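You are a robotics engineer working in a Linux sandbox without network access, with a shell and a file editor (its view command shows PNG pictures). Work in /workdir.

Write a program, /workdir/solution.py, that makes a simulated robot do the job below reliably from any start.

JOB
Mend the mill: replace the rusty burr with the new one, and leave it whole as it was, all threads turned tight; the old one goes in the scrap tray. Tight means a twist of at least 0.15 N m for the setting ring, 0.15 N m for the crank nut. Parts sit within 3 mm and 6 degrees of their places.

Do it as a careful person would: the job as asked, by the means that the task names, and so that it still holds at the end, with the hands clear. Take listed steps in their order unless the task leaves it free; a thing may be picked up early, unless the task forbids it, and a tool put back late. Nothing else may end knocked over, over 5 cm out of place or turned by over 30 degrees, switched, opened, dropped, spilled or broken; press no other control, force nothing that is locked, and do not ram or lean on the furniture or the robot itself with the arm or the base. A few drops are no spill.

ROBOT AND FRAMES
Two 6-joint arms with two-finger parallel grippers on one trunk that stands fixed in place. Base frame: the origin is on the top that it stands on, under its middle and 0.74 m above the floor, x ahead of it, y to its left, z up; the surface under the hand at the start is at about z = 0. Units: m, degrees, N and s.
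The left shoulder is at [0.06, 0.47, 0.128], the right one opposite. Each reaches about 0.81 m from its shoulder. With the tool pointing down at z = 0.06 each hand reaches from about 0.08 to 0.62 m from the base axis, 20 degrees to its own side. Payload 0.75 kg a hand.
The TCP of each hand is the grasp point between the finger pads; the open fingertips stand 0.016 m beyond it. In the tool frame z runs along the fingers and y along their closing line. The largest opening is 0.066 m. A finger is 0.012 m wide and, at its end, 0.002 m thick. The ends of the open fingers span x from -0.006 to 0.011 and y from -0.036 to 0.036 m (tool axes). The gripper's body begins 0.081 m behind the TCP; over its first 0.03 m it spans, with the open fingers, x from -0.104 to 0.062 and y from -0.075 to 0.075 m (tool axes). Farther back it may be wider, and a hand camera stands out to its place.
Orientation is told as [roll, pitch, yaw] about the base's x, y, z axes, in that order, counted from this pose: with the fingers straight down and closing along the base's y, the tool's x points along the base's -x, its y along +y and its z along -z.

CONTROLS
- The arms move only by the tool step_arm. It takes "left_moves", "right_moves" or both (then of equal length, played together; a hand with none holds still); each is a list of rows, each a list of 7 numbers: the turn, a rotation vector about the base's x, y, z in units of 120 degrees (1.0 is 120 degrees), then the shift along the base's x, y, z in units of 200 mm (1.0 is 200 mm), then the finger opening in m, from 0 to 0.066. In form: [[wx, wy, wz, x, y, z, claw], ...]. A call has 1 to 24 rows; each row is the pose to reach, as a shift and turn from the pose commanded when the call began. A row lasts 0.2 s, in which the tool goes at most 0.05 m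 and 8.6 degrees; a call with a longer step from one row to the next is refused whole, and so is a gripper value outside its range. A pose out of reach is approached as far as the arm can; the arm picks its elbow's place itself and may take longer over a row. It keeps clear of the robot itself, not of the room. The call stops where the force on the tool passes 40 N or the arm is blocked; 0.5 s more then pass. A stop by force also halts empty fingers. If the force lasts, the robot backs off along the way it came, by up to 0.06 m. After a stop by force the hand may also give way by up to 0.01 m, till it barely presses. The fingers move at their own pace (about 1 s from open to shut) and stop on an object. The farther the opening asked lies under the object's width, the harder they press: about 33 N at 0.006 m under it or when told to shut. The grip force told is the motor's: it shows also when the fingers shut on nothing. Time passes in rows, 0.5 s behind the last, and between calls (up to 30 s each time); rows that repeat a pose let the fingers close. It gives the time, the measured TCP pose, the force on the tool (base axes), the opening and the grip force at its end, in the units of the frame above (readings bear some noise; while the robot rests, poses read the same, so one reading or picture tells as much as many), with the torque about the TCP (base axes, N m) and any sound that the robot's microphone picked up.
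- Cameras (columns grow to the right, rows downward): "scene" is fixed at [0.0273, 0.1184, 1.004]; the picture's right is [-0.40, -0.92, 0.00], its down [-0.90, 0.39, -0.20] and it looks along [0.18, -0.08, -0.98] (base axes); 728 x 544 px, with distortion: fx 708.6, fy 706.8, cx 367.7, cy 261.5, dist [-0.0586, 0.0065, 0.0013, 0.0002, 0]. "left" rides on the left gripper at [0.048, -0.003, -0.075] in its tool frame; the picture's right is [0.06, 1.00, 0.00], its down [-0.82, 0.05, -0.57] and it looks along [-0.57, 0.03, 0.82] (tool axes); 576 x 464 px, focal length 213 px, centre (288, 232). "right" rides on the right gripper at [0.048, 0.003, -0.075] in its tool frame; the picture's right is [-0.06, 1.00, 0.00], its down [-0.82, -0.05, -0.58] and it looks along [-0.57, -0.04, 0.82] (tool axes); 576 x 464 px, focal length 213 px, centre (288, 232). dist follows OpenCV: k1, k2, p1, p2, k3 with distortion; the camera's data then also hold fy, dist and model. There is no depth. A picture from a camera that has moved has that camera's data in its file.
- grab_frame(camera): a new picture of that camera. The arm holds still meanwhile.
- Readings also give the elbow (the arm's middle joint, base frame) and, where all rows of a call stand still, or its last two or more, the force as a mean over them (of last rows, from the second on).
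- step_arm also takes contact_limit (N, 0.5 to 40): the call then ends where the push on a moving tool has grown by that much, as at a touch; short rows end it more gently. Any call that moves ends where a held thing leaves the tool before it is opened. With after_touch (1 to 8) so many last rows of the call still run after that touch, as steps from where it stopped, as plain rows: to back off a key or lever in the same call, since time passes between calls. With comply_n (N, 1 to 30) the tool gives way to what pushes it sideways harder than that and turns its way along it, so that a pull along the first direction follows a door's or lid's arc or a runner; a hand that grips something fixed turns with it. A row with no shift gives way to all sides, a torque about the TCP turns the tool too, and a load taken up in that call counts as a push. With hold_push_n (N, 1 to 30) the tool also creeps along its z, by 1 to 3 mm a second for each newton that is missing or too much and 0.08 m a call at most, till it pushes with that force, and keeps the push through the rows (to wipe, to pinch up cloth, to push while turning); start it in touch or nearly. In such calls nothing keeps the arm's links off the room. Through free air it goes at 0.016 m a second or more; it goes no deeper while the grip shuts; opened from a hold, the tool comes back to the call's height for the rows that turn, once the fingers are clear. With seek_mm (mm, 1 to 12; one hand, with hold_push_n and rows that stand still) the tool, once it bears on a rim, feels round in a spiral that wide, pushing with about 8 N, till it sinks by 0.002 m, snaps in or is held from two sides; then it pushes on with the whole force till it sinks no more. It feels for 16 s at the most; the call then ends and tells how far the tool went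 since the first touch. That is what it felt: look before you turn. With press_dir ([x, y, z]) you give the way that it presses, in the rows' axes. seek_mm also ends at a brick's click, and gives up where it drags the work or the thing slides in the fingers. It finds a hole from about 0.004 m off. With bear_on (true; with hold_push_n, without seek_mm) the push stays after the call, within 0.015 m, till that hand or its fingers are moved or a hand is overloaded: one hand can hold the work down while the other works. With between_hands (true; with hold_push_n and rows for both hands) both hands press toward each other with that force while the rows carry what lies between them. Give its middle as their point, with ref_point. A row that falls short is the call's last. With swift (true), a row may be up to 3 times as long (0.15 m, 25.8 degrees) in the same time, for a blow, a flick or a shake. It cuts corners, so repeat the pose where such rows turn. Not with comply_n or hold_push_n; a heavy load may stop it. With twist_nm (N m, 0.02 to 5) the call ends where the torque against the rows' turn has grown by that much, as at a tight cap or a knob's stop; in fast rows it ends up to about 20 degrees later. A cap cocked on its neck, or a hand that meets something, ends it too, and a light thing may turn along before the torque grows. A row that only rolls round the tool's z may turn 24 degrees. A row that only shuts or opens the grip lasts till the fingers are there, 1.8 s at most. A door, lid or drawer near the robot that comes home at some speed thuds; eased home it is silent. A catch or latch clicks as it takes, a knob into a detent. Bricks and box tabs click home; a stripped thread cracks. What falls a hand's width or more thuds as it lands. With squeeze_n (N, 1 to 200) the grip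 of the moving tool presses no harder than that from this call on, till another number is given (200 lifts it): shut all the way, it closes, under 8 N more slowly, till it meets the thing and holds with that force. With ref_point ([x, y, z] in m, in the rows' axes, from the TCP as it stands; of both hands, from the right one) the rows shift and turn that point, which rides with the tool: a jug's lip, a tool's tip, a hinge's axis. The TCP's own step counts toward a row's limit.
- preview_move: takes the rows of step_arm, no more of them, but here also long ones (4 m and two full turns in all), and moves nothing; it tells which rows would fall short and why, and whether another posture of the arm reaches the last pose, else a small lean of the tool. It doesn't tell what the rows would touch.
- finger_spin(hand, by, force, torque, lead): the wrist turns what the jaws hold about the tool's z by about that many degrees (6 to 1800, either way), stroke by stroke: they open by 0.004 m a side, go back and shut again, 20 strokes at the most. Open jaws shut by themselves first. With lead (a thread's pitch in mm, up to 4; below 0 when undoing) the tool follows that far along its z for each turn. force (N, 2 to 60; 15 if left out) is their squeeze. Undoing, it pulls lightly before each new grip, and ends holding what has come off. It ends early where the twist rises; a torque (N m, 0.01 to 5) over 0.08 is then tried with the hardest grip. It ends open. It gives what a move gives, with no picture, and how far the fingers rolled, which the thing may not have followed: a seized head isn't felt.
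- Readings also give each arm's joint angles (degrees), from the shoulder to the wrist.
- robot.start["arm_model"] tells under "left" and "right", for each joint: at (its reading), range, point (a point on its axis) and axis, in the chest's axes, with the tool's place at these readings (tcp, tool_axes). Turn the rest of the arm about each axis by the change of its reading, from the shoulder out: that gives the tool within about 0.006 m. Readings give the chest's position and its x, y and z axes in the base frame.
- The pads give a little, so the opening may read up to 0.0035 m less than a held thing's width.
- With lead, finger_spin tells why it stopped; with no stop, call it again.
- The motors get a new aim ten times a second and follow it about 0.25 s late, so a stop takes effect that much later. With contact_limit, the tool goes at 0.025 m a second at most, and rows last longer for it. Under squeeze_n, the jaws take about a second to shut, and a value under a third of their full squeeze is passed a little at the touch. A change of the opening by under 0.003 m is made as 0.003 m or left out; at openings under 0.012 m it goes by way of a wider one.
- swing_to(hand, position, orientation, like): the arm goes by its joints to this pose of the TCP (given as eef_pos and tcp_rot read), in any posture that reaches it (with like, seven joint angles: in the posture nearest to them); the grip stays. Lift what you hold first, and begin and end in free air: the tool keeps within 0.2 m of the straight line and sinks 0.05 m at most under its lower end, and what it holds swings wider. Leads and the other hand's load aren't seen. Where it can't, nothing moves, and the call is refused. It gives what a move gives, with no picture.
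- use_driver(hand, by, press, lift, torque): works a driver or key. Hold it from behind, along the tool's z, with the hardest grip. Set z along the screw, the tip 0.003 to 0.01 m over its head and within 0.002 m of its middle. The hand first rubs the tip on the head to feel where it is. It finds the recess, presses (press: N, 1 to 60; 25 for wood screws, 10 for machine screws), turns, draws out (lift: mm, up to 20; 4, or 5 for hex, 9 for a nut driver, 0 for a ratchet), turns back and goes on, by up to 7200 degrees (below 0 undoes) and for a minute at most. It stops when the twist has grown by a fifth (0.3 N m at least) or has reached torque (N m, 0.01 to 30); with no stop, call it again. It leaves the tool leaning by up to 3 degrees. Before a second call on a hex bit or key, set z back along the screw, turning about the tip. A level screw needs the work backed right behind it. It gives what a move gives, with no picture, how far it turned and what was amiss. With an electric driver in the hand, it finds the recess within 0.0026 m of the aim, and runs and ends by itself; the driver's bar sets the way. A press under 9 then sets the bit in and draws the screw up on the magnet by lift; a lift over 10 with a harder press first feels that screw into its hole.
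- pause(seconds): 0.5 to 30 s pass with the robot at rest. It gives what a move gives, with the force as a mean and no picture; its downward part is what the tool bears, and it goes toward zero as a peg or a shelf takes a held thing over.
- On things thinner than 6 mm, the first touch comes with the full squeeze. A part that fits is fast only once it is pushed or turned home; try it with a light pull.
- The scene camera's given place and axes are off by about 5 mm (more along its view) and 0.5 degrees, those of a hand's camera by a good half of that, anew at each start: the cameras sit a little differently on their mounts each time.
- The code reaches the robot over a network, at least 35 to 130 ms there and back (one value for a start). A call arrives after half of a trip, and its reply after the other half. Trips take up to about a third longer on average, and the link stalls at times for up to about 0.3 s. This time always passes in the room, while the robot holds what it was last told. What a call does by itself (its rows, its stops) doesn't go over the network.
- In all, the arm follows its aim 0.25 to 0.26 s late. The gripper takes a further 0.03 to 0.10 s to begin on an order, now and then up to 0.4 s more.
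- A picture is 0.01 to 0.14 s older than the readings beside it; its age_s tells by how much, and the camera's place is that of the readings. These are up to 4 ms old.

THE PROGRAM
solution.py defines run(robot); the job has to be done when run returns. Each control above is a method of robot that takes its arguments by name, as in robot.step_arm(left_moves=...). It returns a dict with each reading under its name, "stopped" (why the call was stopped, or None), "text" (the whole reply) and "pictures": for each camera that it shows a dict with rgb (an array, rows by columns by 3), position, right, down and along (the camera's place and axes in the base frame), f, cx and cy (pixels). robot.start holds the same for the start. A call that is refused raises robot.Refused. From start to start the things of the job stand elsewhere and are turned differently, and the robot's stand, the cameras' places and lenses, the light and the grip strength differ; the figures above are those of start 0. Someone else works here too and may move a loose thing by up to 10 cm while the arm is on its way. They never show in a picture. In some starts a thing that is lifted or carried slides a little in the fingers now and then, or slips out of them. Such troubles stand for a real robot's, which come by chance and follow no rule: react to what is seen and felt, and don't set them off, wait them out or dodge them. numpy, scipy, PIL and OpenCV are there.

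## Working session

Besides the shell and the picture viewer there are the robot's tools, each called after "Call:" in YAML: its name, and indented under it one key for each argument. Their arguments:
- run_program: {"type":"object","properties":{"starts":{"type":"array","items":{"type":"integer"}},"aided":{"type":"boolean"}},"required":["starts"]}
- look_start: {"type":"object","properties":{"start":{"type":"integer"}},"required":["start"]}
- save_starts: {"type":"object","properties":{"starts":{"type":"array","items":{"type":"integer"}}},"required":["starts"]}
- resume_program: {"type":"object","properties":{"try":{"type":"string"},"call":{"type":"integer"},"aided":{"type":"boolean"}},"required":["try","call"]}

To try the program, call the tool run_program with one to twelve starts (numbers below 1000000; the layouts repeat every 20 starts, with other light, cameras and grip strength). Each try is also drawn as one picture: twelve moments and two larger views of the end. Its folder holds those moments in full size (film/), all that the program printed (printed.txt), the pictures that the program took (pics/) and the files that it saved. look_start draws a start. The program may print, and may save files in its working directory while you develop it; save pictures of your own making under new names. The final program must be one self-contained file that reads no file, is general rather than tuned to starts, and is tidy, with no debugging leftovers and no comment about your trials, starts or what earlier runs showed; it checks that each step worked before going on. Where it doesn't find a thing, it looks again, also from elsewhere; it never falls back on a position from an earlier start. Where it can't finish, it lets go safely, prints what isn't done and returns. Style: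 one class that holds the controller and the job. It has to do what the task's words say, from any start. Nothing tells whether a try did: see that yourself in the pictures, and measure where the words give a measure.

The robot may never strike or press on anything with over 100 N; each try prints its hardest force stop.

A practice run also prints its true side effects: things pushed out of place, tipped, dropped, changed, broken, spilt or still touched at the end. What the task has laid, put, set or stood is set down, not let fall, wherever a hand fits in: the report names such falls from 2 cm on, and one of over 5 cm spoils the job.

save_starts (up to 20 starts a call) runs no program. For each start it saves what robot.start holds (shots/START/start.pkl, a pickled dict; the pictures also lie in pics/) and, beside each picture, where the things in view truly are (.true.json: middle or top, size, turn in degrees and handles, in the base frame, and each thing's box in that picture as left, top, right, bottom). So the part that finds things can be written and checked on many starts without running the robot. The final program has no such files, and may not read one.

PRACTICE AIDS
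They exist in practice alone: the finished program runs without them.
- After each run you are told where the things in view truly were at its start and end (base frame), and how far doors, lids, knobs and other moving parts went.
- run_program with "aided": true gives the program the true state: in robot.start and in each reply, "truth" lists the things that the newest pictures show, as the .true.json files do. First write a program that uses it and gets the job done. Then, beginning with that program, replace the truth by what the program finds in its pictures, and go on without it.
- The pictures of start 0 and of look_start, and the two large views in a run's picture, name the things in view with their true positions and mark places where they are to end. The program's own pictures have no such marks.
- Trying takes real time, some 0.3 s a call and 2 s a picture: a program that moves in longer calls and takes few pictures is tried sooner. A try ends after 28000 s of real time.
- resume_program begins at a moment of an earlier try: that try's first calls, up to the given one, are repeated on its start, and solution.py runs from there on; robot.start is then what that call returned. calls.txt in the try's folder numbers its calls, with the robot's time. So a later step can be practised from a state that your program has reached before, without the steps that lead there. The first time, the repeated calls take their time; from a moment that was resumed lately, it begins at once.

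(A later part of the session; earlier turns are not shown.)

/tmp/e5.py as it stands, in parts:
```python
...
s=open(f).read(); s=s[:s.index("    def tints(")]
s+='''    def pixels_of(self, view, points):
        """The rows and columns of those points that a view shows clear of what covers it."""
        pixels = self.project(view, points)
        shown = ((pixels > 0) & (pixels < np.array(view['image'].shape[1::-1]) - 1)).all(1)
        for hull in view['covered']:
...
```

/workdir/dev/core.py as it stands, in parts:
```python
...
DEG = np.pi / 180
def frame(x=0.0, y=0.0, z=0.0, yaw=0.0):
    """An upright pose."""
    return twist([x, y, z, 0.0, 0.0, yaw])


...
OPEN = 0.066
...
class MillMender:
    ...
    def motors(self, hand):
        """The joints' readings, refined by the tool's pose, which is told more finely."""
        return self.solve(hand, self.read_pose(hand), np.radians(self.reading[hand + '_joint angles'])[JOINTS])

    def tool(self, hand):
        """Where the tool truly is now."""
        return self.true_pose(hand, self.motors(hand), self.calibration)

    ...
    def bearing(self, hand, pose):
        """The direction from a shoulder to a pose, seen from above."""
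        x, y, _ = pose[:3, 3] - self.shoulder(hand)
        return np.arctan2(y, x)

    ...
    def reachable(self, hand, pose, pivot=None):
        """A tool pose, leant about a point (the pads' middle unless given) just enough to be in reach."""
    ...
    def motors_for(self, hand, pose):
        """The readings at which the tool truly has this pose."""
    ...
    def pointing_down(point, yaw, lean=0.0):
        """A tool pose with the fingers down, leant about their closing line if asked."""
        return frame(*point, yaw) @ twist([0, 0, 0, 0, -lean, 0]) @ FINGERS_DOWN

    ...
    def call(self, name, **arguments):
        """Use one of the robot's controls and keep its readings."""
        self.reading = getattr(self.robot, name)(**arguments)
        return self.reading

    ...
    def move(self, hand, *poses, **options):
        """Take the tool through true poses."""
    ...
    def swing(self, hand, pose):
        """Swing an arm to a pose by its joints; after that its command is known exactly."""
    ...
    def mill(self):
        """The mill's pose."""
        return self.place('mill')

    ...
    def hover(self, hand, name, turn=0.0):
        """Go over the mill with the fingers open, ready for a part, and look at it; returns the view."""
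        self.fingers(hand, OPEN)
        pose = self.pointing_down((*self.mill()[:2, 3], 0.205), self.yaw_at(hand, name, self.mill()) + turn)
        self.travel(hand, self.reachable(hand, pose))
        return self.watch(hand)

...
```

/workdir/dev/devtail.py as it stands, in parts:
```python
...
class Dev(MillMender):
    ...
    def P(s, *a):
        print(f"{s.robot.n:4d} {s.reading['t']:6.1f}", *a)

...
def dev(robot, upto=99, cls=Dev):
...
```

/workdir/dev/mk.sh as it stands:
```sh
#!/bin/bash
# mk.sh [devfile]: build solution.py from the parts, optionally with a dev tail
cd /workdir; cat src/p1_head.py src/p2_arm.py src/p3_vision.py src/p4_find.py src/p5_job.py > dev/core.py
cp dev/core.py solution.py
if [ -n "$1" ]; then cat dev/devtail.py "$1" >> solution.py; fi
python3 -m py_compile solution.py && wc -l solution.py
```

```bash
cd /workdir; sed -E 's/  +/ /g; s/\[ /[/g' runs/040_start110/log.txt | grep -v " mill r" | cut -c1-170 | head -150
```

```text
resume /workdir/runs/039_start110/ck_383.2_0.2928.pkl 383.2 [0.2927, -0.3533, 0.0681] 0.09999999999998899
 291 383.2 ===== 3 take off the ring
 300 397.4 S0 err [0.5 2.3 2.4] q-goal [0.06, 1.0, -2.34, 0.1, 1.16] cmd-sag-q [-0.08, -0.85, 1.63, -0.1, -0.63] [5.8, 8.0, 1.9]
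 301 398.9 S err [1.2 2.0 -0.5] q-goal [0.04, 0.87, -1.54, -0.05, 0.54] cmd-sag-q [-0.14, -1.46, 1.74, -0.07, -0.66] [7.3, 10.9, 2.5]
 302 399.9 S err [1.2 2.0 -0.3] q-goal [0.04, 0.89, -1.61, -0.05, 0.59] cmd-sag-q [-0.15, -1.58, 1.91, 0.08, -0.81] [7.3, 10.7, 2.6]
 303 401.0 S err [1.2 1.9 -0.1] q-goal [0.03, 0.87, -1.61, -0.05, 0.61] cmd-sag-q [-0.16, -1.66, 2.01, 0.11, -0.93] [7.2, 10.2, 2.4]
 304 402.1 S err [1.2 2.0 0.0] q-goal [0.05, 0.69, -1.29, -0.1, 0.35] cmd-sag-q [-0.1, -1.58, 1.79, 0.18, -0.76] [5.1, 6.1, 0.2]
 305 403.2 S err [0.6 2.0 0.6] q-goal [-0.03, 0.86, -1.72, 0.27, 0.77] cmd-sag-q [-0.15, -1.85, 2.32, -0.02, -1.29] [-0.4, -2.0, -1.7]
 306 404.3 S err [0.6 2.0 1.0] q-goal [-0.04, 0.73, -1.56, 0.32, 0.64] cmd-sag-q [-0.02, -1.83, 2.26, -0.4, -1.26] [3.4, 3.6, 0.2]
 307 405.3 S err [2.0 2.0 1.4] q-goal [-0.03, 0.49, -1.16, -0.07, 0.1] cmd-sag-q [0.09, -1.68, 1.96, -0.12, -0.81] [6.8, 9.3, 1.5]
 308 406.4 S err [2.0 1.9 1.7] q-goal [-0.05, 0.31, -0.89, -0.03, -0.09] cmd-sag-q [0.02, -1.61, 1.79, -0.0, -0.68] [6.3, 8.6, 1.0]
 309 407.5 grip tool-mill [0.9 2.0 144.7] roll -157 F [7.3, 11.8, -0.5] Tz 0.0 w 0.029 g 32.1 goal 143.0 back 2.65 down -1.59
 314 411.6 S0 err [1.7 0.3 9.8] q-goal [-0.15, 0.29, -2.43, 0.08, 1.41] cmd-sag-q [0.13, -0.21, 1.86, -0.09, -0.93] [0.9, 1.2, 0.3]
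 315 413.1 S err [1.0 1.0 4.9] q-goal [-0.06, 0.26, -1.4, 0.09, 0.64] cmd-sag-q [0.16, -0.85, 1.6, -0.09, -0.76] [5.9, 9.2, 2.8]
 316 414.2 S err [0.9 0.5 5.1] q-goal [-0.03, 0.14, -1.22, -0.03, 0.63] cmd-sag-q [0.16, -0.84, 1.52, -0.13, -0.85] [-1.8, -2.8, -2.9]
 317 415.3 S err [0.8 0.6 5.4] q-goal [-0.02, 0.18, -1.37, -0.03, 0.73] cmd-sag-q [0.17, -0.95, 1.77, -0.0, -1.05] [2.2, 4.4, 1.3]
 318 416.3 S err [1.1 0.8 5.6] q-goal [-0.05, 0.21, -1.46, 0.02, 0.7] cmd-sag-q [0.11, -1.07, 1.96, -0.04, -1.12] [0.0, 2.0, 0.5]
 319 417.4 S err [1.1 0.9 5.8] q-goal [-0.05, 0.27, -1.61, 0.02, 0.8] cmd-sag-q [0.23, -1.23, 2.21, -0.04, -1.31] [0.0, -1.1, -0.4]
 320 418.5 S err [0.7 0.7 7.3] q-goal [-0.02, 0.23, -1.82, 0.02, 1.05] cmd-sag-q [0.23, -1.29, 2.52, -0.05, -1.67] [-3.6, -4.9, -3.3]
 321 419.6 S err [0.9 0.9 7.5] q-goal [-0.04, 0.23, -1.86, 0.06, 1.0] cmd-sag-q [0.16, -1.39, 2.66, -0.1, -1.71] [-0.8, -2.9, -0.9]
 322 420.6 S err [1.5 2.2 3.4] q-goal [-0.01, 0.13, -0.87, 0.04, -0.12] cmd-sag-q [0.25, -1.39, 1.77, -0.12, -0.7] [8.9, 11.3, 2.9]
 323 421.9 grip tool-mill [1.1 1.9 146.6] roll -157 F [3.2, 4.5, 0.0] Tz 0.04 w 0.0288 g 32.2 goal 143.0 back 2.73 down -3.48
 328 426.2 S0 err [0.8 1.8 6.8] q-goal [0.06, -0.01, -1.27, -0.08, 0.37] cmd-sag-q [-0.04, -0.54, 1.94, 0.07, -0.97] [1.5, 1.9, 0.6]
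 329 427.9 S err [0.3 0.7 7.3] q-goal [0.03, 0.22, -1.82, -0.03, 1.12] cmd-sag-q [-0.13, -0.22, 2.02, 0.03, -1.23] [-5.4, -8.4, -3.1]
 330 428.9 S err [0.6 1.3 4.4] q-goal [0.04, -0.14, -0.58, -0.04, 0.02] cmd-sag-q [-0.05, -0.56, 0.88, 0.05, -0.23] [4.9, 6.3, 1.9]
 331 430.0 S err [0.6 0.7 3.6] q-goal [-0.0, -0.07, -0.55, -0.02, 0.15] cmd-sag-q [-0.13, 0.64, 0.95, 0.06, -0.25] [-2.1, -2.9, 1.5]
 332 431.1 S err [0.8 0.7 2.5] q-goal [-0.03, 0.15, -0.76, 0.03, 0.26] cmd-sag-q [0.0, 0.45, 1.26, 0.02, -0.56] [-2.7, -5.1, -0.6]
 333 432.2 S err [0.8 0.8 1.4] q-goal [-0.01, 0.25, -0.73, -0.01, 0.23] cmd-sag-q [0.1, -0.92, 1.33, 0.04, -0.63] [6.3, 7.4, 1.2]
 334 433.3 S err [1.0 0.7 2.0] q-goal [-0.03, 0.33, -0.99, -0.01, 0.41] cmd-sag-q [0.03, -1.1, 1.69, 0.05, -0.91] [-3.0, -3.9, -3.0]
 335 434.4 S err [0.6 0.8 2.8] q-goal [-0.0, 0.29, -1.08, -0.01, 0.53] cmd-sag-q [0.11, -1.16, 1.87, 0.06, -1.13] [-2.5, -2.1, -3.3]
 336 435.4 S err [0.9 0.7 4.0] q-goal [-0.04, 0.29, -1.3, 0.02, 0.67] cmd-sag-q [0.05, -1.26, 2.2, 0.03, -1.37] [-2.9, -3.9, -3.0]
 337 436.7 grip tool-mill [0.5 0.5 147.2] roll -157 F [-1.4, -2.2, -1.4] Tz -0.02 w 0.0293 g 31.9 goal 143.0 back 1.09 down -4.16
load [0.0 8.6 3.7 -0.0 0.1 0.0]
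 342 446.2 ramp1 err [1.0 -0.2 10.0] q-goal [-0.04, 0.21, -2.27, -0.17, 1.28] cmd-sag-q [0.1, -0.66, 2.47, 0.05, -1.39] [-5.2, -8.3, -3.3]
 343 447.3 ramp1 err [1.4 0.3 9.6] q-goal [-0.05, 0.1, -1.98, -0.16, 0.89] cmd-sag-q [0.11, -0.4, 2.18, 0.04, -1.0] [-0.9, -2.1, 0.3]
 344 448.3 ramp1 err [1.2 -0.2 8.8] q-goal [-0.05, 0.47, -2.55, -0.18, 1.5] cmd-sag-q [0.11, -0.62, 2.75, 0.06, -1.61] [-3.1, -5.0, -1.1]
 345 449.4 ramp1 err [1.5 0.6 7.7] q-goal [-0.03, 0.54, -2.46, -0.18, 1.23] cmd-sag-q [0.09, -0.54, 2.65, 0.06, -1.34] [1.9, 3.8, 3.0]
 346 450.5 ramp1 err [1.8 1.0 5.7] q-goal [-0.03, 0.67, -2.31, -0.19, 1.05] cmd-sag-q [0.09, -0.52, 2.51, 0.07, -1.17] [2.5, 2.7, 3.1]
 347 451.6 ramp1 err [1.6 0.7 3.7] q-goal [-0.02, 0.92, -2.42, -0.21, 1.3] cmd-sag-q [0.08, -0.62, 2.61, 0.09, -1.42] [-3.6, -4.3, -1.6]
 348 452.6 ramp1 err [1.6 1.2 2.3] q-goal [0.01, 0.92, -2.14, -0.22, 1.02] cmd-sag-q [0.05, -0.47, 2.33, 0.1, -1.14] [1.9, 4.7, 3.0]
 349 453.7 ramp1 err [1.8 1.5 1.0] q-goal [0.01, 0.92, -1.86, -0.22, 0.76] cmd-sag-q [0.05, -0.31, 2.06, 0.1, -0.88] [3.2, 3.5, 3.3]
 350 454.7 ramp1 err [1.4 0.7 0.3] q-goal [-0.03, 1.1, -2.11, -0.13, 1.22] cmd-sag-q [0.1, -0.35, 2.3, 0.01, -1.34] [-3.6, -5.9, -2.3]
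 351 455.8 ramp1 err [1.4 0.7 0.2] q-goal [-0.03, 1.09, -2.06, -0.13, 1.19] cmd-sag-q [0.1, -0.18, 2.26, 0.01, -1.31] [-4.0, -4.5, -0.4]
 352 456.9 ramp1 err [2.0 1.5 -1.6] q-goal [-0.0, 1.16, -1.85, -0.23, 0.8] cmd-sag-q [0.06, -0.1, 2.05, 0.11, -0.92] [-3.2, -4.3, -1.2]
 353 457.9 ramp1 err [1.9 1.5 -2.4] q-goal [-0.03, 1.03, -1.44, -0.13, 0.53] cmd-sag-q [0.09, 0.18, 1.64, 0.01, -0.65] [-0.4, -0.7, 1.3]
 354 459.0 ramp1 err [1.7 1.1 -3.3] q-goal [-0.03, 1.04, -1.3, -0.14, 0.58] cmd-sag-q [0.1, 0.02, 1.5, 0.02, -0.7] [-4.4, -7.0, -3.3]
 355 460.0 ramp1 err [1.3 0.6 -2.9] q-goal [-0.02, 1.13, -1.57, -0.15, 0.95] cmd-sag-q [0.09, -0.23, 1.77, 0.03, -1.07] [-6.5, -9.3, -3.9]
 356 461.1 ramp1 err [1.3 0.8 -2.7] q-goal [-0.01, 1.25, -1.82, -0.15, 1.09] cmd-sag-q [0.07, -0.49, 2.02, 0.03, -1.21] [0.1, -0.5, 0.2]
 357 462.2 ramp1 err [1.3 0.9 -2.6] q-goal [-0.01, 1.3, -1.95, -0.15, 1.16] cmd-sag-q [0.07, -0.69, 2.14, 0.03, -1.28] [-3.6, -5.4, -2.5]
 358 463.3 ramp1 err [1.2 0.6 -0.7] q-goal [-0.02, 1.24, -2.2, -0.15, 1.37] cmd-sag-q [0.08, -0.78, 2.39, 0.03, -1.49] [-4.9, -8.7, -4.0]
 359 464.3 ramp1 err [1.8 1.0 -0.3] q-goal [-0.01, 1.25, -2.26, -0.24, 1.22] cmd-sag-q [0.08, -0.94, 2.46, 0.12, -1.34] [3.7, 3.4, 0.5]
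 360 465.4 ramp1 err [1.8 0.9 -0.4] q-goal [-0.02, 1.19, -2.13, -0.24, 1.15] cmd-sag-q [0.08, -1.04, 2.33, 0.12, -1.27] [3.9, 4.8, 2.6]
 361 466.4 ramp1 err [1.8 1.2 -4.9] q-goal [0.01, 1.1, -1.11, -0.25, 0.42] cmd-sag-q [0.05, -1.09, 1.31, 0.13, -0.54] [6.4, 10.1, 3.8]
 362 467.5 ramp1 err [1.4 0.7 -4.7] q-goal [0.02, 1.17, -1.28, -0.27, 0.72] cmd-sag-q [0.04, -1.31, 1.48, 0.15, -0.85] [-1.9, -2.3, -2.5]
 363 468.6 ramp1 err [1.4 0.2 -4.1] q-goal [-0.01, 1.22, -1.51, -0.27, 1.0] cmd-sag-q [0.07, -1.51, 1.71, 0.15, -1.12] [-0.8, -0.9, -3.2]
 364 469.6 ramp1 err [1.4 0.2 0.7] q-goal [-0.02, 1.12, -2.23, -0.24, 1.42] cmd-sag-q [0.09, -1.57, 2.43, 0.12, -1.54] [-2.1, -3.9, -3.9]
 365 470.7 ramp1 err [1.6 0.6 -0.0] q-goal [-0.02, 1.06, -1.98, -0.24, 1.12] cmd-sag-q [0.08, -1.66, 2.17, 0.12, -1.24] [2.2, 4.2, -0.5]
 366 471.8 ramp1 err [1.5 1.0 0.3] q-goal [0.01, 0.88, -1.68, -0.23, 0.81] cmd-sag-q [0.05, -1.62, 1.88, 0.11, -0.93] [7.1, 11.5, 3.8]
 367 472.9 ramp1 err [1.3 0.6 0.5] q-goal [0.01, 0.87, -1.7, -0.23, 0.94] cmd-sag-q [0.06, -1.76, 1.9, 0.11, -1.06] [1.2, 1.2, -2.1]
 368 473.9 ramp1 err [0.9 -0.0 2.1] q-goal [-0.03, 0.74, -1.78, -0.13, 1.16] cmd-sag-q [0.1, -1.79, 1.98, 0.01, -1.28] [-0.9, -1.7, -2.6]
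 369 475.0 ramp1 err [0.9 0.5 5.2] q-goal [0.02, 0.12, -1.2, -0.19, 0.49] cmd-sag-q [0.04, -1.32, 1.4, 0.07, -0.6] [7.7, 11.1, 3.8]
 370 476.0 ramp1 err [0.8 0.2 6.0] q-goal [0.01, 0.27, -1.64, -0.2, 0.88] cmd-sag-q [0.05, -1.62, 1.83, 0.08, -0.99] [0.0, -1.2, -2.5]
 371 477.1 ramp1 err [0.7 0.0 8.8] q-goal [0.01, 0.4, -2.44, -0.19, 1.44] cmd-sag-q [0.06, -1.9, 2.63, 0.07, -1.56] [-0.5, -1.8, -2.9]
 372 478.1 ramp1 err [0.5 -0.7 9.6] q-goal [-0.02, 0.15, -2.11, -0.19, 1.37] cmd-sag-q [0.08, -1.81, 2.31, 0.07, -1.49] [-0.9, -1.7, -3.9]
 373 479.3 ramp1 err [1.2 0.5 12.7] q-goal [0.01, 0.25, -2.85, -0.24, 1.41] cmd-sag-q [0.05, -2.05, 3.05, 0.12, -1.52] [7.0, 10.0, 4.2]
 374 480.4 ramp1 err [1.2 0.5 12.3] q-goal [0.01, 0.18, -2.65, -0.24, 1.27] cmd-sag-q [0.05, -2.13, 2.84, 0.12, -1.38] [6.7, 9.5, 3.7]
 375 481.5 ramp1 err [0.4 -0.6 14.3] q-goal [0.02, 0.18, -3.06, -0.26, 1.89] cmd-sag-q [0.04, -2.28, 3.26, 0.14, -2.0] [-1.3, -1.5, -2.5]
 376 482.6 ramp1 err [0.7 -0.2 15.6] q-goal [-0.02, 0.07, -3.1, -0.13, 1.74] cmd-sag-q [0.08, -2.33, 3.3, 0.01, -1.85] [0.5, -0.4, -2.2]
 377 483.6 ramp1 err [0.6 -0.6 17.0] q-goal [-0.03, 0.11, -3.46, -0.13, 2.06] cmd-sag-q [0.1, -2.52, 3.65, 0.01, -2.17] [-1.3, -1.4, -4.1]
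 378 484.7 ramp1 err [0.6 -0.6 17.4] q-goal [-0.04, -0.01, -3.3, -0.12, 1.92] cmd-sag-q [0.1, -2.24, 3.49, 0.0, -2.03] [5.6, 8.2, 2.5]
 379 485.8 ramp1 err [0.6 0.1 15.0] q-goal [0.01, -0.12, -2.61, -0.13, 1.34] cmd-sag-q [0.06, -1.98, 2.81, 0.01, -1.45] [7.8, 10.6, 4.0]
 380 486.9 ramp1 err [0.9 0.1 13.6] q-goal [0.02, -0.28, -2.05, -0.23, 0.93] cmd-sag-q [0.04, -1.68, 2.24, 0.11, -1.04] [8.0, 11.7, 4.2]
 381 488.0 ramp1 err [0.5 -0.3 13.3] q-goal [-0.0, -0.23, -2.09, -0.14, 1.13] cmd-sag-q [0.07, -1.58, 2.29, 0.02, -1.24] [1.5, 3.6, -0.2]
 382 489.0 ramp1 err [0.5 -0.4 13.5] q-goal [-0.01, -0.24, -2.11, -0.14, 1.16] cmd-sag-q [0.07, -1.42, 2.31, 0.02, -1.27] [2.7, 4.8, 0.7]
 383 490.1 ramp1 err [0.6 -0.6 12.8] q-goal [0.01, -0.42, -1.65, -0.24, 0.87] cmd-sag-q [0.06, -1.09, 1.84, 0.12, -0.98] [-0.6, -0.3, -1.8]
 384 491.1 ramp1 err [0.7 -0.6 13.4] q-goal [-0.0, -0.29, -1.99, -0.24, 1.09] cmd-sag-q [0.07, -1.06, 2.19, 0.12, -1.2] [0.0, 0.7, -0.7]
 385 492.2 ramp1 err [0.6 -0.6 12.9] q-goal [0.01, -0.4, -1.69, -0.24, 0.9] cmd-sag-q [0.06, -0.81, 1.89, 0.12, -1.01] [-3.2, -4.4, -3.7]
 386 493.3 ramp1 err [0.5 -0.4 12.8] q-goal [0.02, -0.33, -1.8, -0.25, 0.94] cmd-sag-q [0.04, -0.72, 2.0, 0.13, -1.05] [-0.1, -1.8, -0.2]
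 387 494.4 ramp1 err [0.5 -0.2 12.9] q-goal [0.03, -0.23, -2.01, -0.25, 1.04] cmd-sag-q [0.03, -0.67, 2.2, 0.13, -1.15] [-1.6, -3.8, -2.5]
 388 495.4 ramp1 err [0.7 -0.1 12.4] q-goal [0.03, -0.42, -1.54, -0.24, 0.67] cmd-sag-q [0.04, -0.33, 1.74, 0.12, -0.78] [4.5, 4.9, 3.1]
 389 496.5 ramp1 err [1.0 0.4 9.3] q-goal [0.02, -0.39, -1.0, -0.25, 0.19] cmd-sag-q [0.04, -0.22, 1.2, 0.13, -0.3] [3.2, 6.1, 2.7]
 390 497.5 ramp2 err [1.0 0.4 9.1] q-goal [0.03, -0.24, -1.24, -0.25, 0.39] cmd-sag-q [0.04, -0.36, 1.52, 0.13, -0.5] [3.9, 4.8, 2.9]
 391 498.6 ramp2 err [0.7 -0.2 10.7] q-goal [0.02, 0.03, -2.08, -0.26, 1.16] cmd-sag-q [0.04, -0.64, 2.44, 0.14, -1.27] [3.1, 4.2, 3.0]
 392 499.7 ramp2 err [0.8 -0.2 6.7] q-goal [-0.02, 0.03, -1.32, -0.18, 0.7] cmd-sag-q [0.08, -0.63, 1.76, 0.06, -0.82] [0.8, 0.1, -0.2]
 393 500.8 ramp2 err [0.7 -0.2 6.8] q-goal [-0.01, 0.01, -1.31, -0.18, 0.71] cmd-sag-q [0.07, -0.61, 1.83, 0.06, -0.83] [1.2, 0.0, -1.3]
 394 501.8 ramp2 err [0.7 -0.3 6.7] q-goal [-0.02, -0.04, -1.19, -0.18, 0.65] cmd-sag-q [0.08, -0.56, 1.79, 0.06, -0.76] [2.9, 3.1, 2.4]
 395 503.1 ramp2 err [0.6 -0.3 6.7] q-goal [-0.01, 0.11, -1.48, -0.18, 0.88] cmd-sag-q [0.07, -0.71, 2.16, 0.06, -1.0] [1.3, 3.2, 1.3]
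 396 504.1 ramp2 err [0.6 -0.3 6.6] q-goal [-0.01, 0.09, -1.43, -0.18, 0.85] cmd-sag-q [0.07, -0.69, 2.19, 0.06, -0.97] [1.9, 3.2, 1.9]
 397 505.2 ramp2 err [0.5 -0.3 4.3] q-goal [0.01, 0.09, -0.98, -0.2, 0.61] cmd-sag-q [0.06, -0.69, 1.82, 0.08, -0.72] [-0.1, 1.5, -0.2]
 398 506.3 ramp2 err [0.5 -0.3 4.3] q-goal [0.01, 0.09, -0.98, -0.2, 0.61] cmd-sag-q [0.06, -0.69, 1.9, 0.08, -0.72] [1.4, 1.2, -0.5]
 399 507.4 ramp2 err [0.4 -0.3 4.3] q-goal [0.02, 0.06, -0.93, -0.2, 0.58] cmd-sag-q [0.05, -0.66, 1.93, 0.08, -0.7] [3.0, 4.7, 2.0]
 400 508.4 ramp2 err [0.4 -0.4 4.3] q-goal [0.01, 0.02, -0.86, -0.2, 0.55] cmd-sag-q [0.05, -0.62, 1.94, 0.08, -0.67] [3.3, 4.3, 2.5]
 401 509.5 ramp2 err [0.1 -0.9 6.4] q-goal [0.01, 0.4, -1.99, -0.21, 1.5] cmd-sag-q [0.05, -1.0, 3.14, 0.09, -1.62] [2.9, 4.5, 2.2]
 402 510.6 ramp2 err [0.0 -0.9 5.9] q-goal [0.02, 0.47, -2.04, -0.22, 1.57] cmd-sag-q [0.04, -1.07, 3.12, 0.1, -1.69] [4.0, 5.2, 3.6]
 403 511.6 ramp2 err [-0.1 -1.1 5.9] q-goal [0.02, 0.55, -2.18, -0.22, 1.74] cmd-sag-q [0.04, -1.15, 3.17, 0.1, -1.86] [-3.4, -5.9, -2.7]
 404 512.7 ramp2 err [-0.1 -1.1 6.0] q-goal [0.02, 0.56, -2.23, -0.22, 1.78] cmd-sag-q [0.04, -1.16, 3.14, 0.1, -1.9] [-4.3, -4.3, -2.7]
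 405 513.7 ramp2 err [-0.2 -1.0 7.6] q-goal [0.03, 0.45, -2.33, -0.21, 1.79] cmd-sag-q [0.03, -1.05, 3.16, 0.09, -1.91] [-6.1, -8.2, -4.2]
 406 514.8 ramp2 err [-0.2 -1.0 7.7] q-goal [0.03, 0.47, -2.38, -0.21, 1.82] cmd-sag-q [0.03, -1.07, 3.13, 0.09, -1.94] [-2.4, -4.6, -2.1]
 407 515.9 ramp2 err [-0.2 -0.9 7.8] q-goal [0.04, 0.53, -2.51, -0.21, 1.89] cmd-sag-q [0.03, -1.13, 3.18, 0.09, -2.01] [-3.8, -4.9, -1.5]
 408 517.0 ramp2 err [0.8 0.0 6.5] q-goal [0.03, 0.43, -2.05, -0.3, 1.22] cmd-sag-q [0.03, -1.03, 2.65, 0.18, -1.34] [5.2, 6.8, 3.7]
 409 518.0 ramp2 err [0.8 -0.0 6.0] q-goal [0.04, 0.54, -2.16, -0.3, 1.32] cmd-sag-q [0.03, -1.14, 2.68, 0.18, -1.44] [3.7, 5.2, 1.4]
 410 519.2 ramp2 err [0.7 -0.0 6.0] q-goal [0.01, 0.52, -2.13, -0.2, 1.31] cmd-sag-q [0.05, -1.12, 2.56, 0.08, -1.43] [2.4, 4.0, 1.9]
 411 520.2 ramp2 err [0.3 -0.4 7.5] q-goal [0.02, 0.47, -2.32, -0.2, 1.56] cmd-sag-q [0.04, -1.07, 2.68, 0.08, -1.68] [-4.0, -6.9, -4.2]
 412 521.3 ramp2 err [0.3 -0.4 7.7] q-goal [0.02, 0.5, -2.42, -0.2, 1.63] cmd-sag-q [0.04, -1.1, 2.7, 0.08, -1.75] [-4.4, -6.2, -3.1]
 413 522.4 ramp2 err [1.0 0.5 1.9] q-goal [0.01, 0.4, -1.09, -0.21, 0.5] cmd-sag-q [0.05, -1.0, 1.28, 0.09, -0.62] [4.0, 6.1, 0.4]
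 414 523.4 ramp2 err [0.9 0.7 3.5] q-goal [0.03, 0.5, -1.59, -0.2, 0.8] cmd-sag-q [0.03, -1.1, 1.71, 0.08, -0.91] [-2.4, -3.7, -3.5]
 415 524.5 ramp2 err [0.9 0.7 3.9] q-goal [0.03, 0.38, -1.43, -0.2, 0.66] cmd-sag-q [0.03, -0.98, 1.47, 0.08, -0.78] [-1.8, -3.1, -3.2]
 416 525.6 ramp2 err [0.8 0.4 6.7] q-goal [0.02, 0.46, -2.13, -0.19, 1.18] cmd-sag-q [0.04, -1.06, 2.09, 0.07, -1.3] [-2.7, -5.1, -3.4]
 417 526.6 ramp2 err [0.8 0.5 7.0] q-goal [0.02, 0.36, -2.01, -0.18, 1.05] cmd-sag-q [0.04, -0.96, 1.88, 0.06, -1.17] [-2.8, -4.7, -3.6]
 418 527.7 ramp2 err [0.7 0.5 7.2] q-goal [0.03, 0.37, -2.05, -0.18, 1.09] cmd-sag-q [0.03, -0.97, 1.85, 0.06, -1.21] [1.3, 1.2, 0.5]
 419 528.9 ramp2 err [1.0 0.9 9.0] q-goal [0.02, 0.33, -2.3, -0.16, 1.08] cmd-sag-q [0.04, -0.93, 2.02, 0.04, -1.19] [-2.8, -4.2, -2.6]
 420 530.0 ramp2 err [1.0 0.9 9.2] q-goal [0.02, 0.37, -2.4, -0.16, 1.15] cmd-sag-q [0.04, -0.97, 2.04, 0.04, -1.26] [-0.7, -1.1, -0.9]
 421 531.0 ramp2 err [1.2 1.1 10.0] q-goal [0.02, 0.45, -2.71, -0.16, 1.27] cmd-sag-q [0.05, -1.05, 2.27, 0.04, -1.38] [0.5, 0.2, 0.4]
 422 532.1 ramp2 err [1.2 1.1 10.1] q-goal [0.02, 0.47, -2.77, -0.16, 1.31] cmd-sag-q [0.05, -1.07, 2.24, 0.04, -1.42] [-0.5, 0.3, -0.1]
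 423 533.1 ramp2 err [1.6 1.4 12.1] q-goal [-0.01, 0.48, -3.16, -0.13, 1.39] cmd-sag-q [0.07, -1.08, 2.56, 0.01, -1.5] [-3.5, -6.2, -3.5]
 424 534.2 ramp2 err [1.6 1.4 12.4] q-goal [-0.01, 0.54, -3.32, -0.13, 1.5] cmd-sag-q [0.07, -1.14, 2.64, 0.01, -1.61] [-3.6, -5.5, -3.6]
 425 535.3 ramp2 err [1.8 1.5 12.7] q-goal [0.02, 0.49, -3.28, -0.25, 1.4] cmd-sag-q [0.04, -1.09, 2.51, 0.13, -1.51] [-3.2, -6.9, -4.6]
 426 536.3 ramp2 err [2.0 1.7 12.8] q-goal [0.01, 0.46, -3.24, -0.23, 1.29] cmd-sag-q [0.06, -1.06, 2.56, 0.11, -1.39] [3.1, 5.1, 3.0]
 427 537.4 ramp2 err [2.0 1.7 12.8] q-goal [0.01, 0.46, -3.24, -0.23, 1.29] cmd-sag-q [0.06, -1.06, 2.64, 0.11, -1.39] [3.3, 4.0, 1.3]
 428 538.5 ramp2 err [2.1 1.9 11.6] q-goal [0.01, 0.37, -2.84, -0.23, 0.97] cmd-sag-q [0.05, -0.97, 2.32, 0.11, -1.08] [4.5, 6.3, 2.8]
 429 539.5 ramp2 err [2.1 1.8 11.3] q-goal [0.01, 0.47, -2.97, -0.23, 1.1] cmd-sag-q [0.06, -1.07, 2.53, 0.11, -1.21] [3.0, 7.2, 3.2]
 430 540.6 ramp2 err [2.0 1.8 11.3] q-goal [0.02, 0.44, -2.91, -0.23, 1.08] cmd-sag-q [0.05, -1.04, 2.55, 0.11, -1.19] [0.3, 0.4, -0.7]
 431 541.7 ramp2 err [2.0 1.8 11.3] q-goal [0.02, 0.44, -2.91, -0.23, 1.08] cmd-sag-q [0.05, -1.04, 2.63, 0.11, -1.19] [0.5, 0.2, 0.5]
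 432 542.7 ramp2 err [1.6 1.4 10.2] q-goal [0.03, 0.35, -2.53, -0.25, 0.99] cmd-sag-q [0.03, -0.95, 2.33, 0.13, -1.11] [4.6, 5.5, 2.5]
 433 543.8 ramp2 err [1.7 1.3 5.3] q-goal [-0.01, 0.34, -1.6, -0.17, 0.47] cmd-sag-q [0.07, -0.94, 1.48, 0.05, -0.59] [6.1, 9.3, 4.3]
 434 544.8 ramp2 err [1.7 1.3 5.4] q-goal [-0.01, 0.35, -1.65, -0.17, 0.51] cmd-sag-q [0.07, -0.95, 1.61, 0.05, -0.62] [5.3, 7.4, 3.4]
 435 545.9 ramp2 err [1.8 1.5 4.9] q-goal [-0.01, 0.39, -1.62, -0.17, 0.44] cmd-sag-q [0.07, -0.99, 1.66, 0.05, -0.55] [5.6, 7.9, 4.1]
 436 547.0 ramp2 err [0.7 -0.1 13.0] q-goal [0.02, 0.27, -2.97, -0.26, 1.71] cmd-sag-q [0.04, -0.87, 3.08, 0.14, -1.82] [-3.3, -4.3, -2.0]
 437 548.0 ramp2 err [0.8 0.0 12.7] q-goal [0.02, 0.29, -2.95, -0.26, 1.67] cmd-sag-q [0.04, -0.89, 3.15, 0.14, -1.78] [2.0, 3.5, 2.1]
 438 553.7 pause err [0.7 0.2 11.5] q-goal [0.01, 0.35, -2.83, -0.16, 1.59] cmd-sag-q [0.06, -0.95, 3.02, 0.04, -1.7] [1.5, 1.5, 1.7]
Traceback (most recent call last):
 File "solution.py", line 1584, in dev
 if not m.attempt(action, *arguments):
 ~~~~~~~~~^^^^^^^^^^^^^^^^^^^^
 File "solution.py", line 1455, in attempt
 action(*arguments)
 ~~~~~~^^^^^^^^^^^^
 File "solution.py", line 1359, in take_off
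 self.unscrew(hand, name)
 ~~~~~~~~~~~~^^^^^^^^^^^^
 File "solution.py", line 1630, in unscrew
 raise ValueError('end')
ValueError: end
```

View /workdir/runs/039_start117/pics/032_scene.png

```text
The path /workdir/runs/039_start117/pics/032_scene.png does not exist. Please provide a valid path.
```

```bash
cd /workdir; cat > dev/t2.py <<'E'


class X(Dev):
    def unscrew(s, hand, name):
        global REACH
        s.hover(hand, name)
        for roll in (-157, 0):
          for REACH in (0.60, 0.595, 0.59, 0.585, 0.58, 0.57):
            pose = s.reachable(hand, s.pointing_down((*s.mill()[:2, 3], 0.195), s.bearing(hand, s.mill()) + roll * DEG))
            s.move(hand, pose); goal = s.motors_for(hand, pose)
            out = []
            for k in range(10):
                s.call('pause', seconds=0.5); out.append(np.r_[(s.motors(hand) - goal)[[1, 2, 4]] / DEG, (s.tool(hand) - pose)[2, 3] * 1e3])
            out = np.array(out)
            s.P(roll, REACH, 'lean %.1f' % (np.arccos(-pose[2, 2]) / DEG), 'goal', goal / DEG, 'read', s.reading[hand + '_joint angles'], '\n   sh', out[:, 0], '\n   el', out[:, 1], '\n   wr', out[:, 2], '\n   z ', out[:, 3])
        raise ValueError('end')


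def run(robot):
    dev(robot, 4, X)
E
dev/mk.sh dev/t2.py; ls runs/039_start117/pics | sed -n '20,40p' | grep png
```

```text
1613 solution.py
020_right.png
022_right.png
024_right.png
027_right.png
029_right.png
032_right.png
036_scene.png
038_right.png
044_right.png
050_right.png
075_right.png
```

Call:
resume_program:
  try: "039_start110"
  call: 291
  aided: true

```text
start 110: the program ran to its end; ended at 548 s after 138 calls; force stops 0; side effects: none; picture: runs/041_start110/film.png
truly, at the start (base frame, m): spice mill box middle [0.373, -0.006, 0.08], turned 110.0 degrees; new burr middle [0.322, -0.179, 0.029], turned -177.0 degrees; mill crank middle [0.359, 0.033, 0.157], turned 110.0 degrees; setting ring middle [0.373, -0.006, 0.132], turned 110.0 degrees; crank nut middle [0.373, -0.006, 0.161], turned 110.0 degrees; rusty burr middle [0.373, -0.006, 0.091], turned 110.0 degrees; scrap tray top [0.346, 0.182, 0.004], turned 126.0 degrees; scrap tray middle [0.346, 0.182, 0.012], turned 126.0 degrees; mill parts board middle [0.366, -0.291, 0.009], turned 77.0 degrees
truly, at the end (base frame, m): spice mill box middle [0.373, -0.006, 0.08], turned 111.0 degrees; new burr middle [0.322, -0.179, 0.029], turned -177.0 degrees; setting ring middle [0.373, -0.006, 0.132], turned 111.0 degrees; crank nut middle [0.408, -0.381, 0.02], turned -43.0 degrees; rusty burr middle [0.373, -0.006, 0.091], turned 111.0 degrees; scrap tray top [0.346, 0.182, 0.004], turned 126.0 degrees; scrap tray middle [0.346, 0.182, 0.012], turned 126.0 degrees; mill parts board middle [0.366, -0.291, 0.009], turned 77.0 degrees
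FAILED
```

```bash
cd /workdir; sed -E 's/  +/ /g; s/\[ /[/g' runs/041_start110/log.txt | grep -v " mill r" | cut -c1-170 | head -66;  ls runs/039_start117/pics | grep scene.png | head
```

```text
resume /workdir/runs/039_start110/ck_383.2_0.2928.pkl 383.2 [0.2927, -0.3533, 0.0681] 0.09999999999998899
 291 383.2 ===== 3 take off the ring
 306 407.0 -157 0.6 lean 6.8 goal [55.4 43.9 27.9 0.6 102.4 153.6] read [55.4, 45.1, 0.0, 25.1, 0.8, 103.7, 153.2] 
 sh [1.2 1.3 1.3 1.4 1.4 1.4 1.4 1.4 1.4 1.5] 
 el [-2.9 -2.9 -2.9 -3.1 -3.1 -3.1 -3.1 -3.2 -3.1 -3.2] 
 wr [1.5 1.5 1.5 1.6 1.6 1.6 1.5 1.6 1.6 1.6] 
 z [2.6 2.6 2.6 2.5 2.5 2.5 2.4 2.4 2.3 2.3]
 317 419.4 -157 0.595 lean 8.2 goal [55.4 40.8 33.7 0.6 98.1 153.6] read [55.4, 41.7, 0.0, 31.9, 0.4, 98.9, 153.6] 
 sh [1.4 1.4 1.3 1.2 1.0 1.0 1.0 1.0 1.0 0.9] 
 el [-2.4 -2.5 -2.3 -2.2 -1.9 -2.0 -2.0 -2.0 -2.1 -1.9] 
 wr [1.2 1.2 1.1 1.1 0.9 0.9 0.9 1.0 1.0 0.9] 
 z [-0.6 -0.4 -0.2 0.0 0.2 0.4 0.5 0.7 0.9 1.2]
 328 431.9 -157 0.59 lean 9.7 goal [55.4 38.4 38.3 0.6 94.4 153.6] read [55.4, 39.0, 0.0, 36.9, 0.6, 94.9, 153.6] 
 sh [1.0 1.0 0.9 0.9 0.8 0.7 0.7 0.7 0.7 0.6] 
 el [-1.7 -1.8 -1.7 -1.8 -1.5 -1.4 -1.5 -1.5 -1.6 -1.4] 
 wr [0.7 0.8 0.8 0.8 0.6 0.6 0.6 0.6 0.7 0.6] 
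 z [-0.3 -0.1 0.2 0.4 0.6 0.8 1.0 1.2 1.4 1.7]
 339 444.3 -157 0.585 lean 11.0 goal [55.4 36.6 41.7 0.6 91.6 153.6] read [55.4, 37.0, 0.0, 40.7, 0.7, 91.9, 153.6] 
 sh [0.9 0.9 0.7 0.7 0.7 0.7 0.7 0.5 0.5 0.5] 
 el [-1.5 -1.5 -1.3 -1.3 -1.2 -1.3 -1.3 -1.2 -1.2 -1.2] 
 wr [0.6 0.6 0.4 0.4 0.4 0.5 0.5 0.4 0.4 0.4] 
 z [-0.4 -0.2 0.0 0.2 0.5 0.7 1.0 1.2 1.4 1.4]
 350 456.7 -157 0.58 lean 12.5 goal [55.4 34.7 45.3 0.6 88.4 153.6] read [55.4, 35.2, 0.0, 44.2, 0.4, 88.8, 153.5] 
 sh [0.8 0.8 0.7 0.8 0.8 0.6 0.7 0.6 0.6 0.6] 
 el [-1.3 -1.4 -1.3 -1.4 -1.4 -1.2 -1.2 -1.2 -1.3 -1.3] 
 wr [0.5 0.6 0.5 0.6 0.6 0.5 0.5 0.5 0.5 0.6] 
 z [-0.5 -0.3 -0.1 0.1 0.3 0.5 0.5 0.7 0.9 1.3]
 361 469.0 -157 0.57 lean 15.2 goal [55.4 31.6 51.1 0.6 82.9 153.6] read [55.4, 32.0, 0.0, 50.1, 0.7, 83.3, 153.5] 
 sh [0.8 0.8 0.8 0.8 0.7 0.6 0.6 0.6 0.5 0.5] 
 el [-1.4 -1.3 -1.4 -1.4 -1.2 -1.2 -1.2 -1.2 -1.2 -1.2] 
 wr [0.5 0.5 0.6 0.6 0.4 0.5 0.5 0.5 0.5 0.4] 
 z [-0.0 0.1 0.3 0.5 0.7 0.9 1.1 1.3 1.5 1.7]
 372 485.4 0 0.6 lean 6.8 goal [55.4 43.9 27.9 0.6 102.4 -3.4] read [55.4, 46.2, 0.0, 22.9, 0.5, 105.1, -3.2] 
 sh [1.9 2.1 2.1 2.1 2.2 2.2 2.2 2.2 2.2 2.2] 
 el [-4.3 -4.5 -4.5 -4.6 -4.7 -4.7 -4.7 -4.9 -4.8 -4.8] 
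 wr [2.5 2.6 2.6 2.6 2.7 2.7 2.7 2.7 2.7 2.7] 
 z [3.0 3.0 3.0 3.1 3.1 3.0 3.0 3.0 2.9 2.9]
 383 497.9 0 0.595 lean 8.2 goal [55.4 40.8 33.7 0.6 98.1 -3.4] read [55.4, 42.2, 0.0, 31.1, 0.5, 99.6, -3.2] 
 sh [1.8 1.7 1.7 1.4 1.5 1.5 1.5 1.3 1.3 1.3] 
 el [-3.0 -3.0 -3.1 -2.6 -2.7 -2.8 -2.7 -2.5 -2.5 -2.6] 
 wr [1.6 1.7 1.7 1.4 1.5 1.6 1.6 1.4 1.4 1.5] 
 z [-1.4 -1.2 -1.0 -0.6 -0.4 -0.1 0.0 0.2 0.4 0.7]
 394 510.3 0 0.59 lean 9.7 goal [55.4 38.4 38.3 0.6 94.4 -3.4] read [55.4, 39.3, 0.0, 36.4, 0.5, 95.5, -3.2] 
 sh [1.3 1.3 1.3 1.1 1.0 1.1 1.1 1.1 1.0 1.0] 
 el [-2.3 -2.2 -2.3 -2.0 -1.9 -2.0 -2.0 -2.1 -1.9 -1.9] 
 wr [1.2 1.2 1.3 1.1 1.0 1.1 1.2 1.2 1.0 1.1] 
 z [-0.8 -0.6 -0.4 -0.2 -0.1 0.1 0.4 0.4 0.6 0.8]
 405 522.8 0 0.585 lean 11.0 goal [55.4 36.6 41.7 0.6 91.6 -3.4] read [55.4, 37.4, 0.0, 40.1, 0.7, 92.5, -3.2] 
 sh [1.1 1.1 1.1 0.9 0.9 0.9 0.9 0.8 0.8 0.9] 
 el [-1.8 -1.8 -1.8 -1.6 -1.6 -1.6 -1.6 -1.6 -1.7 -1.8] 
 wr [1.0 1.0 1.0 0.8 0.8 0.9 0.9 0.8 0.9 1.0] 
 z [-1.1 -0.9 -0.7 -0.4 -0.1 0.1 0.4 0.7 0.9 1.2]
 416 535.2 0 0.58 lean 12.5 goal [55.4 34.7 45.3 0.6 88.4 -3.4] read [55.4, 35.3, 0.0, 43.9, 0.5, 89.2, -3.3] 
 sh [1.0 0.9 0.9 0.9 0.8 0.8 0.7 0.7 0.7 0.7] 
 el [-1.7 -1.4 -1.5 -1.5 -1.5 -1.5 -1.3 -1.4 -1.4 -1.5] 
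 wr [0.9 0.7 0.7 0.8 0.8 0.8 0.6 0.7 0.8 0.8] 
 z [-0.7 -0.6 -0.4 -0.2 0.0 0.2 0.4 0.7 0.9 1.2]
 427 547.5 0 0.57 lean 15.2 goal [55.4 31.6 51.1 0.6 82.9 -3.4] read [55.4, 32.3, 0.0, 49.8, 0.5, 83.6, -3.3] 
 sh [1.0 1.0 1.0 0.9 0.8 0.8 0.8 0.8 0.8 0.7] 
 el [-1.6 -1.6 -1.7 -1.5 -1.4 -1.3 -1.4 -1.4 -1.4 -1.3] 
 wr [0.8 0.8 0.8 0.8 0.6 0.7 0.7 0.7 0.8 0.6] 
 z [-0.9 -0.7 -0.5 -0.4 -0.1 0.1 0.3 0.5 0.7 0.9]
Traceback (most recent call last):
 File "solution.py", line 1584, in dev
 if not m.attempt(action, *arguments):
 ~~~~~~~~~^^^^^^^^^^^^^^^^^^^^
000_scene.png
003_scene.png
036_scene.png
492_scene.png
500_scene.png
504_scene.png
521_scene.png
529_scene.png
533_scene.png
550_scene.png
```

```bash
cd /workdir; cat > dev/t2.py <<'E'


class X(Dev):
    def series(s, tag, hand, pose, step):
        goal = s.motors_for(hand, pose); out = []
        for k in range(12):
            step(k); F = s.reading[hand + '_contact_force']
            out.append(np.r_[(s.motors(hand) - goal)[[1, 2, 4]] / DEG, (s.tool(hand) - pose)[2, 3] * 1e3, F[1]])
        out = np.array(out)
        s.P(tag, 'el %.1f' % (goal[2] / DEG), '\n   sh', out[:, 0], '\n   el', out[:, 1], '\n   z ', out[:, 3], '\n   F ', out[:, 4])

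    def unscrew(s, hand, name):
        global REACH
        s.hover(hand, name)
        raw = lambda dz, n=1: s.call('step_arm', right_moves=[[0, 0, 0, 0, 0, dz / 200, OPEN]] * n)
        for REACH, sw in ((0.595, 0), (0.595, 1), (0.58, 1), (0.53, 1)):
            pose = s.reachable(hand, s.pointing_down((*s.mill()[:2, 3], 0.215), s.bearing(hand, s.mill())))
            if sw:
                s.move(hand, frame(0, -0.04, 0.03) @ pose); s.swing(hand, frame(0, -0.04, 0.03) @ pose)
            s.move(hand, pose)
            s.series(f'{REACH} {sw} zero', hand, pose, lambda k: raw(0))
            s.series(f'{REACH} {sw} tiny', hand, pose, lambda k: raw(0.1 * (-1) ** k, 2))
        raise ValueError('end')


def run(robot):
    dev(robot, 4, X)
E
dev/mk.sh dev/t2.py
```

```text
1620 solution.py
```

Call:
resume_program:
  try: "039_start110"
  call: 291
  aided: true

```text
start 110: the program ran to its end; ended at 494 s after 112 calls; force stops 0; side effects: none; picture: runs/042_start110/film.png
truly, at the start (base frame, m): spice mill box middle [0.373, -0.006, 0.08], turned 110.0 degrees; new burr middle [0.322, -0.179, 0.029], turned -177.0 degrees; mill crank middle [0.359, 0.033, 0.157], turned 110.0 degrees; setting ring middle [0.373, -0.006, 0.132], turned 110.0 degrees; crank nut middle [0.373, -0.006, 0.161], turned 110.0 degrees; rusty burr middle [0.373, -0.006, 0.091], turned 110.0 degrees; scrap tray top [0.346, 0.182, 0.004], turned 126.0 degrees; scrap tray middle [0.346, 0.182, 0.012], turned 126.0 degrees; mill parts board middle [0.366, -0.291, 0.009], turned 77.0 degrees
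truly, at the end (base frame, m): spice mill box middle [0.373, -0.006, 0.08], turned 111.0 degrees; new burr middle [0.322, -0.179, 0.029], turned -177.0 degrees; mill crank middle [0.331, -0.336, 0.028], turned 25.0 degrees; setting ring middle [0.373, -0.006, 0.132], turned 111.0 degrees; crank nut middle [0.408, -0.381, 0.02], turned -43.0 degrees; rusty burr middle [0.373, -0.006, 0.091], turned 111.0 degrees; scrap tray top [0.346, 0.182, 0.004], turned 126.0 degrees; scrap tray middle [0.346, 0.182, 0.012], turned 126.0 degrees; mill parts board middle [0.366, -0.291, 0.009], turned 77.0 degrees
FAILED
```

```bash
cd /workdir; sed -E 's/  +/ /g; s/\[ /[/g' runs/042_start110/log.txt | grep -v " mill r" | cut -c1-170 | head -44
```

```text
resume /workdir/runs/039_start110/ck_383.2_0.2928.pkl 383.2 [0.2927, -0.3533, 0.0681] 0.09999999999998899
 291 383.2 ===== 3 take off the ring
 308 401.8 0.595 0 zero el 34.0 
 sh [1.4 1.2 1.3 1.2 1.3 1.2 1.1 1.1 0.9 1.0 1.0 1.0] 
 el [-2.4 -2.1 -2.2 -2.1 -2.2 -2.2 -2.0 -2.1 -1.7 -1.8 -2.0 -2.1] 
 z [-1.0 -0.9 -0.7 -0.6 -0.4 -0.3 -0.0 0.2 0.3 0.5 0.8 1.0] 
 F [10.3 10.7 9.9 9.3 9.9 9.0 6.7 9.3 8.2 7.1 7.4 6.2]
 320 414.8 0.595 0 tiny el 34.0 
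 sh [1.0 1.0 1.1 1.1 0.9 0.9 0.9 0.7 0.7 0.7 0.7 0.7] 
 el [-2.1 -2.2 -2.3 -2.4 -2.1 -2.0 -2.1 -1.7 -1.7 -1.7 -1.9 -1.8] 
 z [1.2 1.5 1.8 2.0 2.1 2.2 2.3 2.4 2.5 2.6 2.7 2.8] 
 F [3.3 2.2 1.4 8.4 9.4 8.9 7.8 6.9 7.5 6.0 6.1 5.8]
 335 428.2 0.595 1 zero el 34.0 
 sh [-0.6 -0.6 -0.6 -0.5 -0.5 -0.4 -0.4 -0.3 -0.3 -0.3 -0.3 -0.3] 
 el [1.0 0.9 0.9 0.7 0.7 0.4 0.4 0.3 0.3 0.3 0.3 0.3] 
 z [1.0 1.1 1.1 1.2 1.2 1.4 1.4 1.4 1.4 1.4 1.4 1.3] 
 F [-8.9 -7.9 -6.9 -6.5 -7.2 -7.0 -5.4 -6.1 -5.5 -5.8 -5.3 -3.9]
 347 440.9 0.595 1 tiny el 34.0 
 sh [0.0 0.1 0.1 0.1 0.0 0.1 0.1 0.1 0.1 0.1 0.2 0.1] 
 el [-0.3 -0.4 -0.5 -0.6 -0.3 -0.4 -0.4 -0.5 -0.5 -0.5 -0.6 -0.5] 
 z [1.4 1.4 1.5 1.5 1.6 1.6 1.6 1.6 1.6 1.6 1.6 1.4] 
 F [-8.5 -8.7 -7.5 -7.0 -7.4 -7.5 -8.1 -6.0 -5.3 -4.5 -4.8 3.3]
 362 454.3 0.58 1 zero el 45.5 
 sh [-0.2 -0.3 -0.3 -0.2 -0.3 -0.3 -0.2 -0.2 -0.2 -0.3 -0.3 -0.2] 
 el [0.1 0.2 0.1 0.1 0.2 0.1 0.1 -0.0 -0.1 0.1 0.1 0.0] 
 z [1.4 1.5 1.7 1.8 1.9 1.9 1.9 2.0 2.0 1.9 2.0 2.0] 
 F [-6.7 -6.1 -6.1 -5.6 -5.9 -5.2 -4.5 -6.0 -5.6 -6.1 -5.5 -3.7]
 374 467.1 0.58 1 tiny el 45.5 
 sh [-0.2 -0.2 -0.1 -0.2 -0.2 -0.1 -0.1 -0.1 -0.1 -0.0 -0.0 0.0] 
 el [-0.0 -0.0 -0.1 0.0 0.0 -0.1 -0.0 -0.0 -0.1 -0.2 -0.2 -0.3] 
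 z [2.0 2.0 2.0 1.9 1.8 1.8 1.7 1.5 1.5 1.6 1.6 1.6] 
 F [-5.1 -4.5 -3.9 -1.9 -2.1 -1.5 -1.4 -0.5 -6.4 -6.1 -5.1 -4.6]
 389 480.5 0.53 1 zero el 69.5 
 sh [-0.1 -0.0 0.0 0.0 -0.0 0.0 0.0 0.1 0.0 0.0 0.1 0.1] 
 el [0.1 0.1 -0.0 -0.1 0.1 0.0 -0.1 -0.1 -0.0 -0.1 -0.1 -0.2] 
 z [-0.0 0.1 0.2 0.1 0.1 0.2 0.3 0.4 0.4 0.5 0.5 0.5] 
 F [-5.0 -3.7 -5.1 -4.6 -5.2 -5.3 -4.6 -4.0 -3.5 -3.8 -3.4 -3.4]
 401 493.3 0.53 1 tiny el 69.5 
 sh [0.1 0.2 0.1 0.1 0.1 0.2 0.2 0.2 0.2 0.2 0.2 0.3] 
 el [-0.2 -0.3 -0.2 -0.2 -0.2 -0.2 -0.2 -0.3 -0.4 -0.3 -0.4 -0.4] 
 z [0.5 0.5 0.5 0.5 0.5 0.5 0.5 0.5 0.7 0.6 0.6 0.6] 
 F [-2.8 -3.2 -2.9 -3.4 -2.4 -2.1 -2.3 -1.2 -3.0 -1.7 -2.4 -2.3]
Traceback (most recent call last):
 File "solution.py", line 1584, in dev
```

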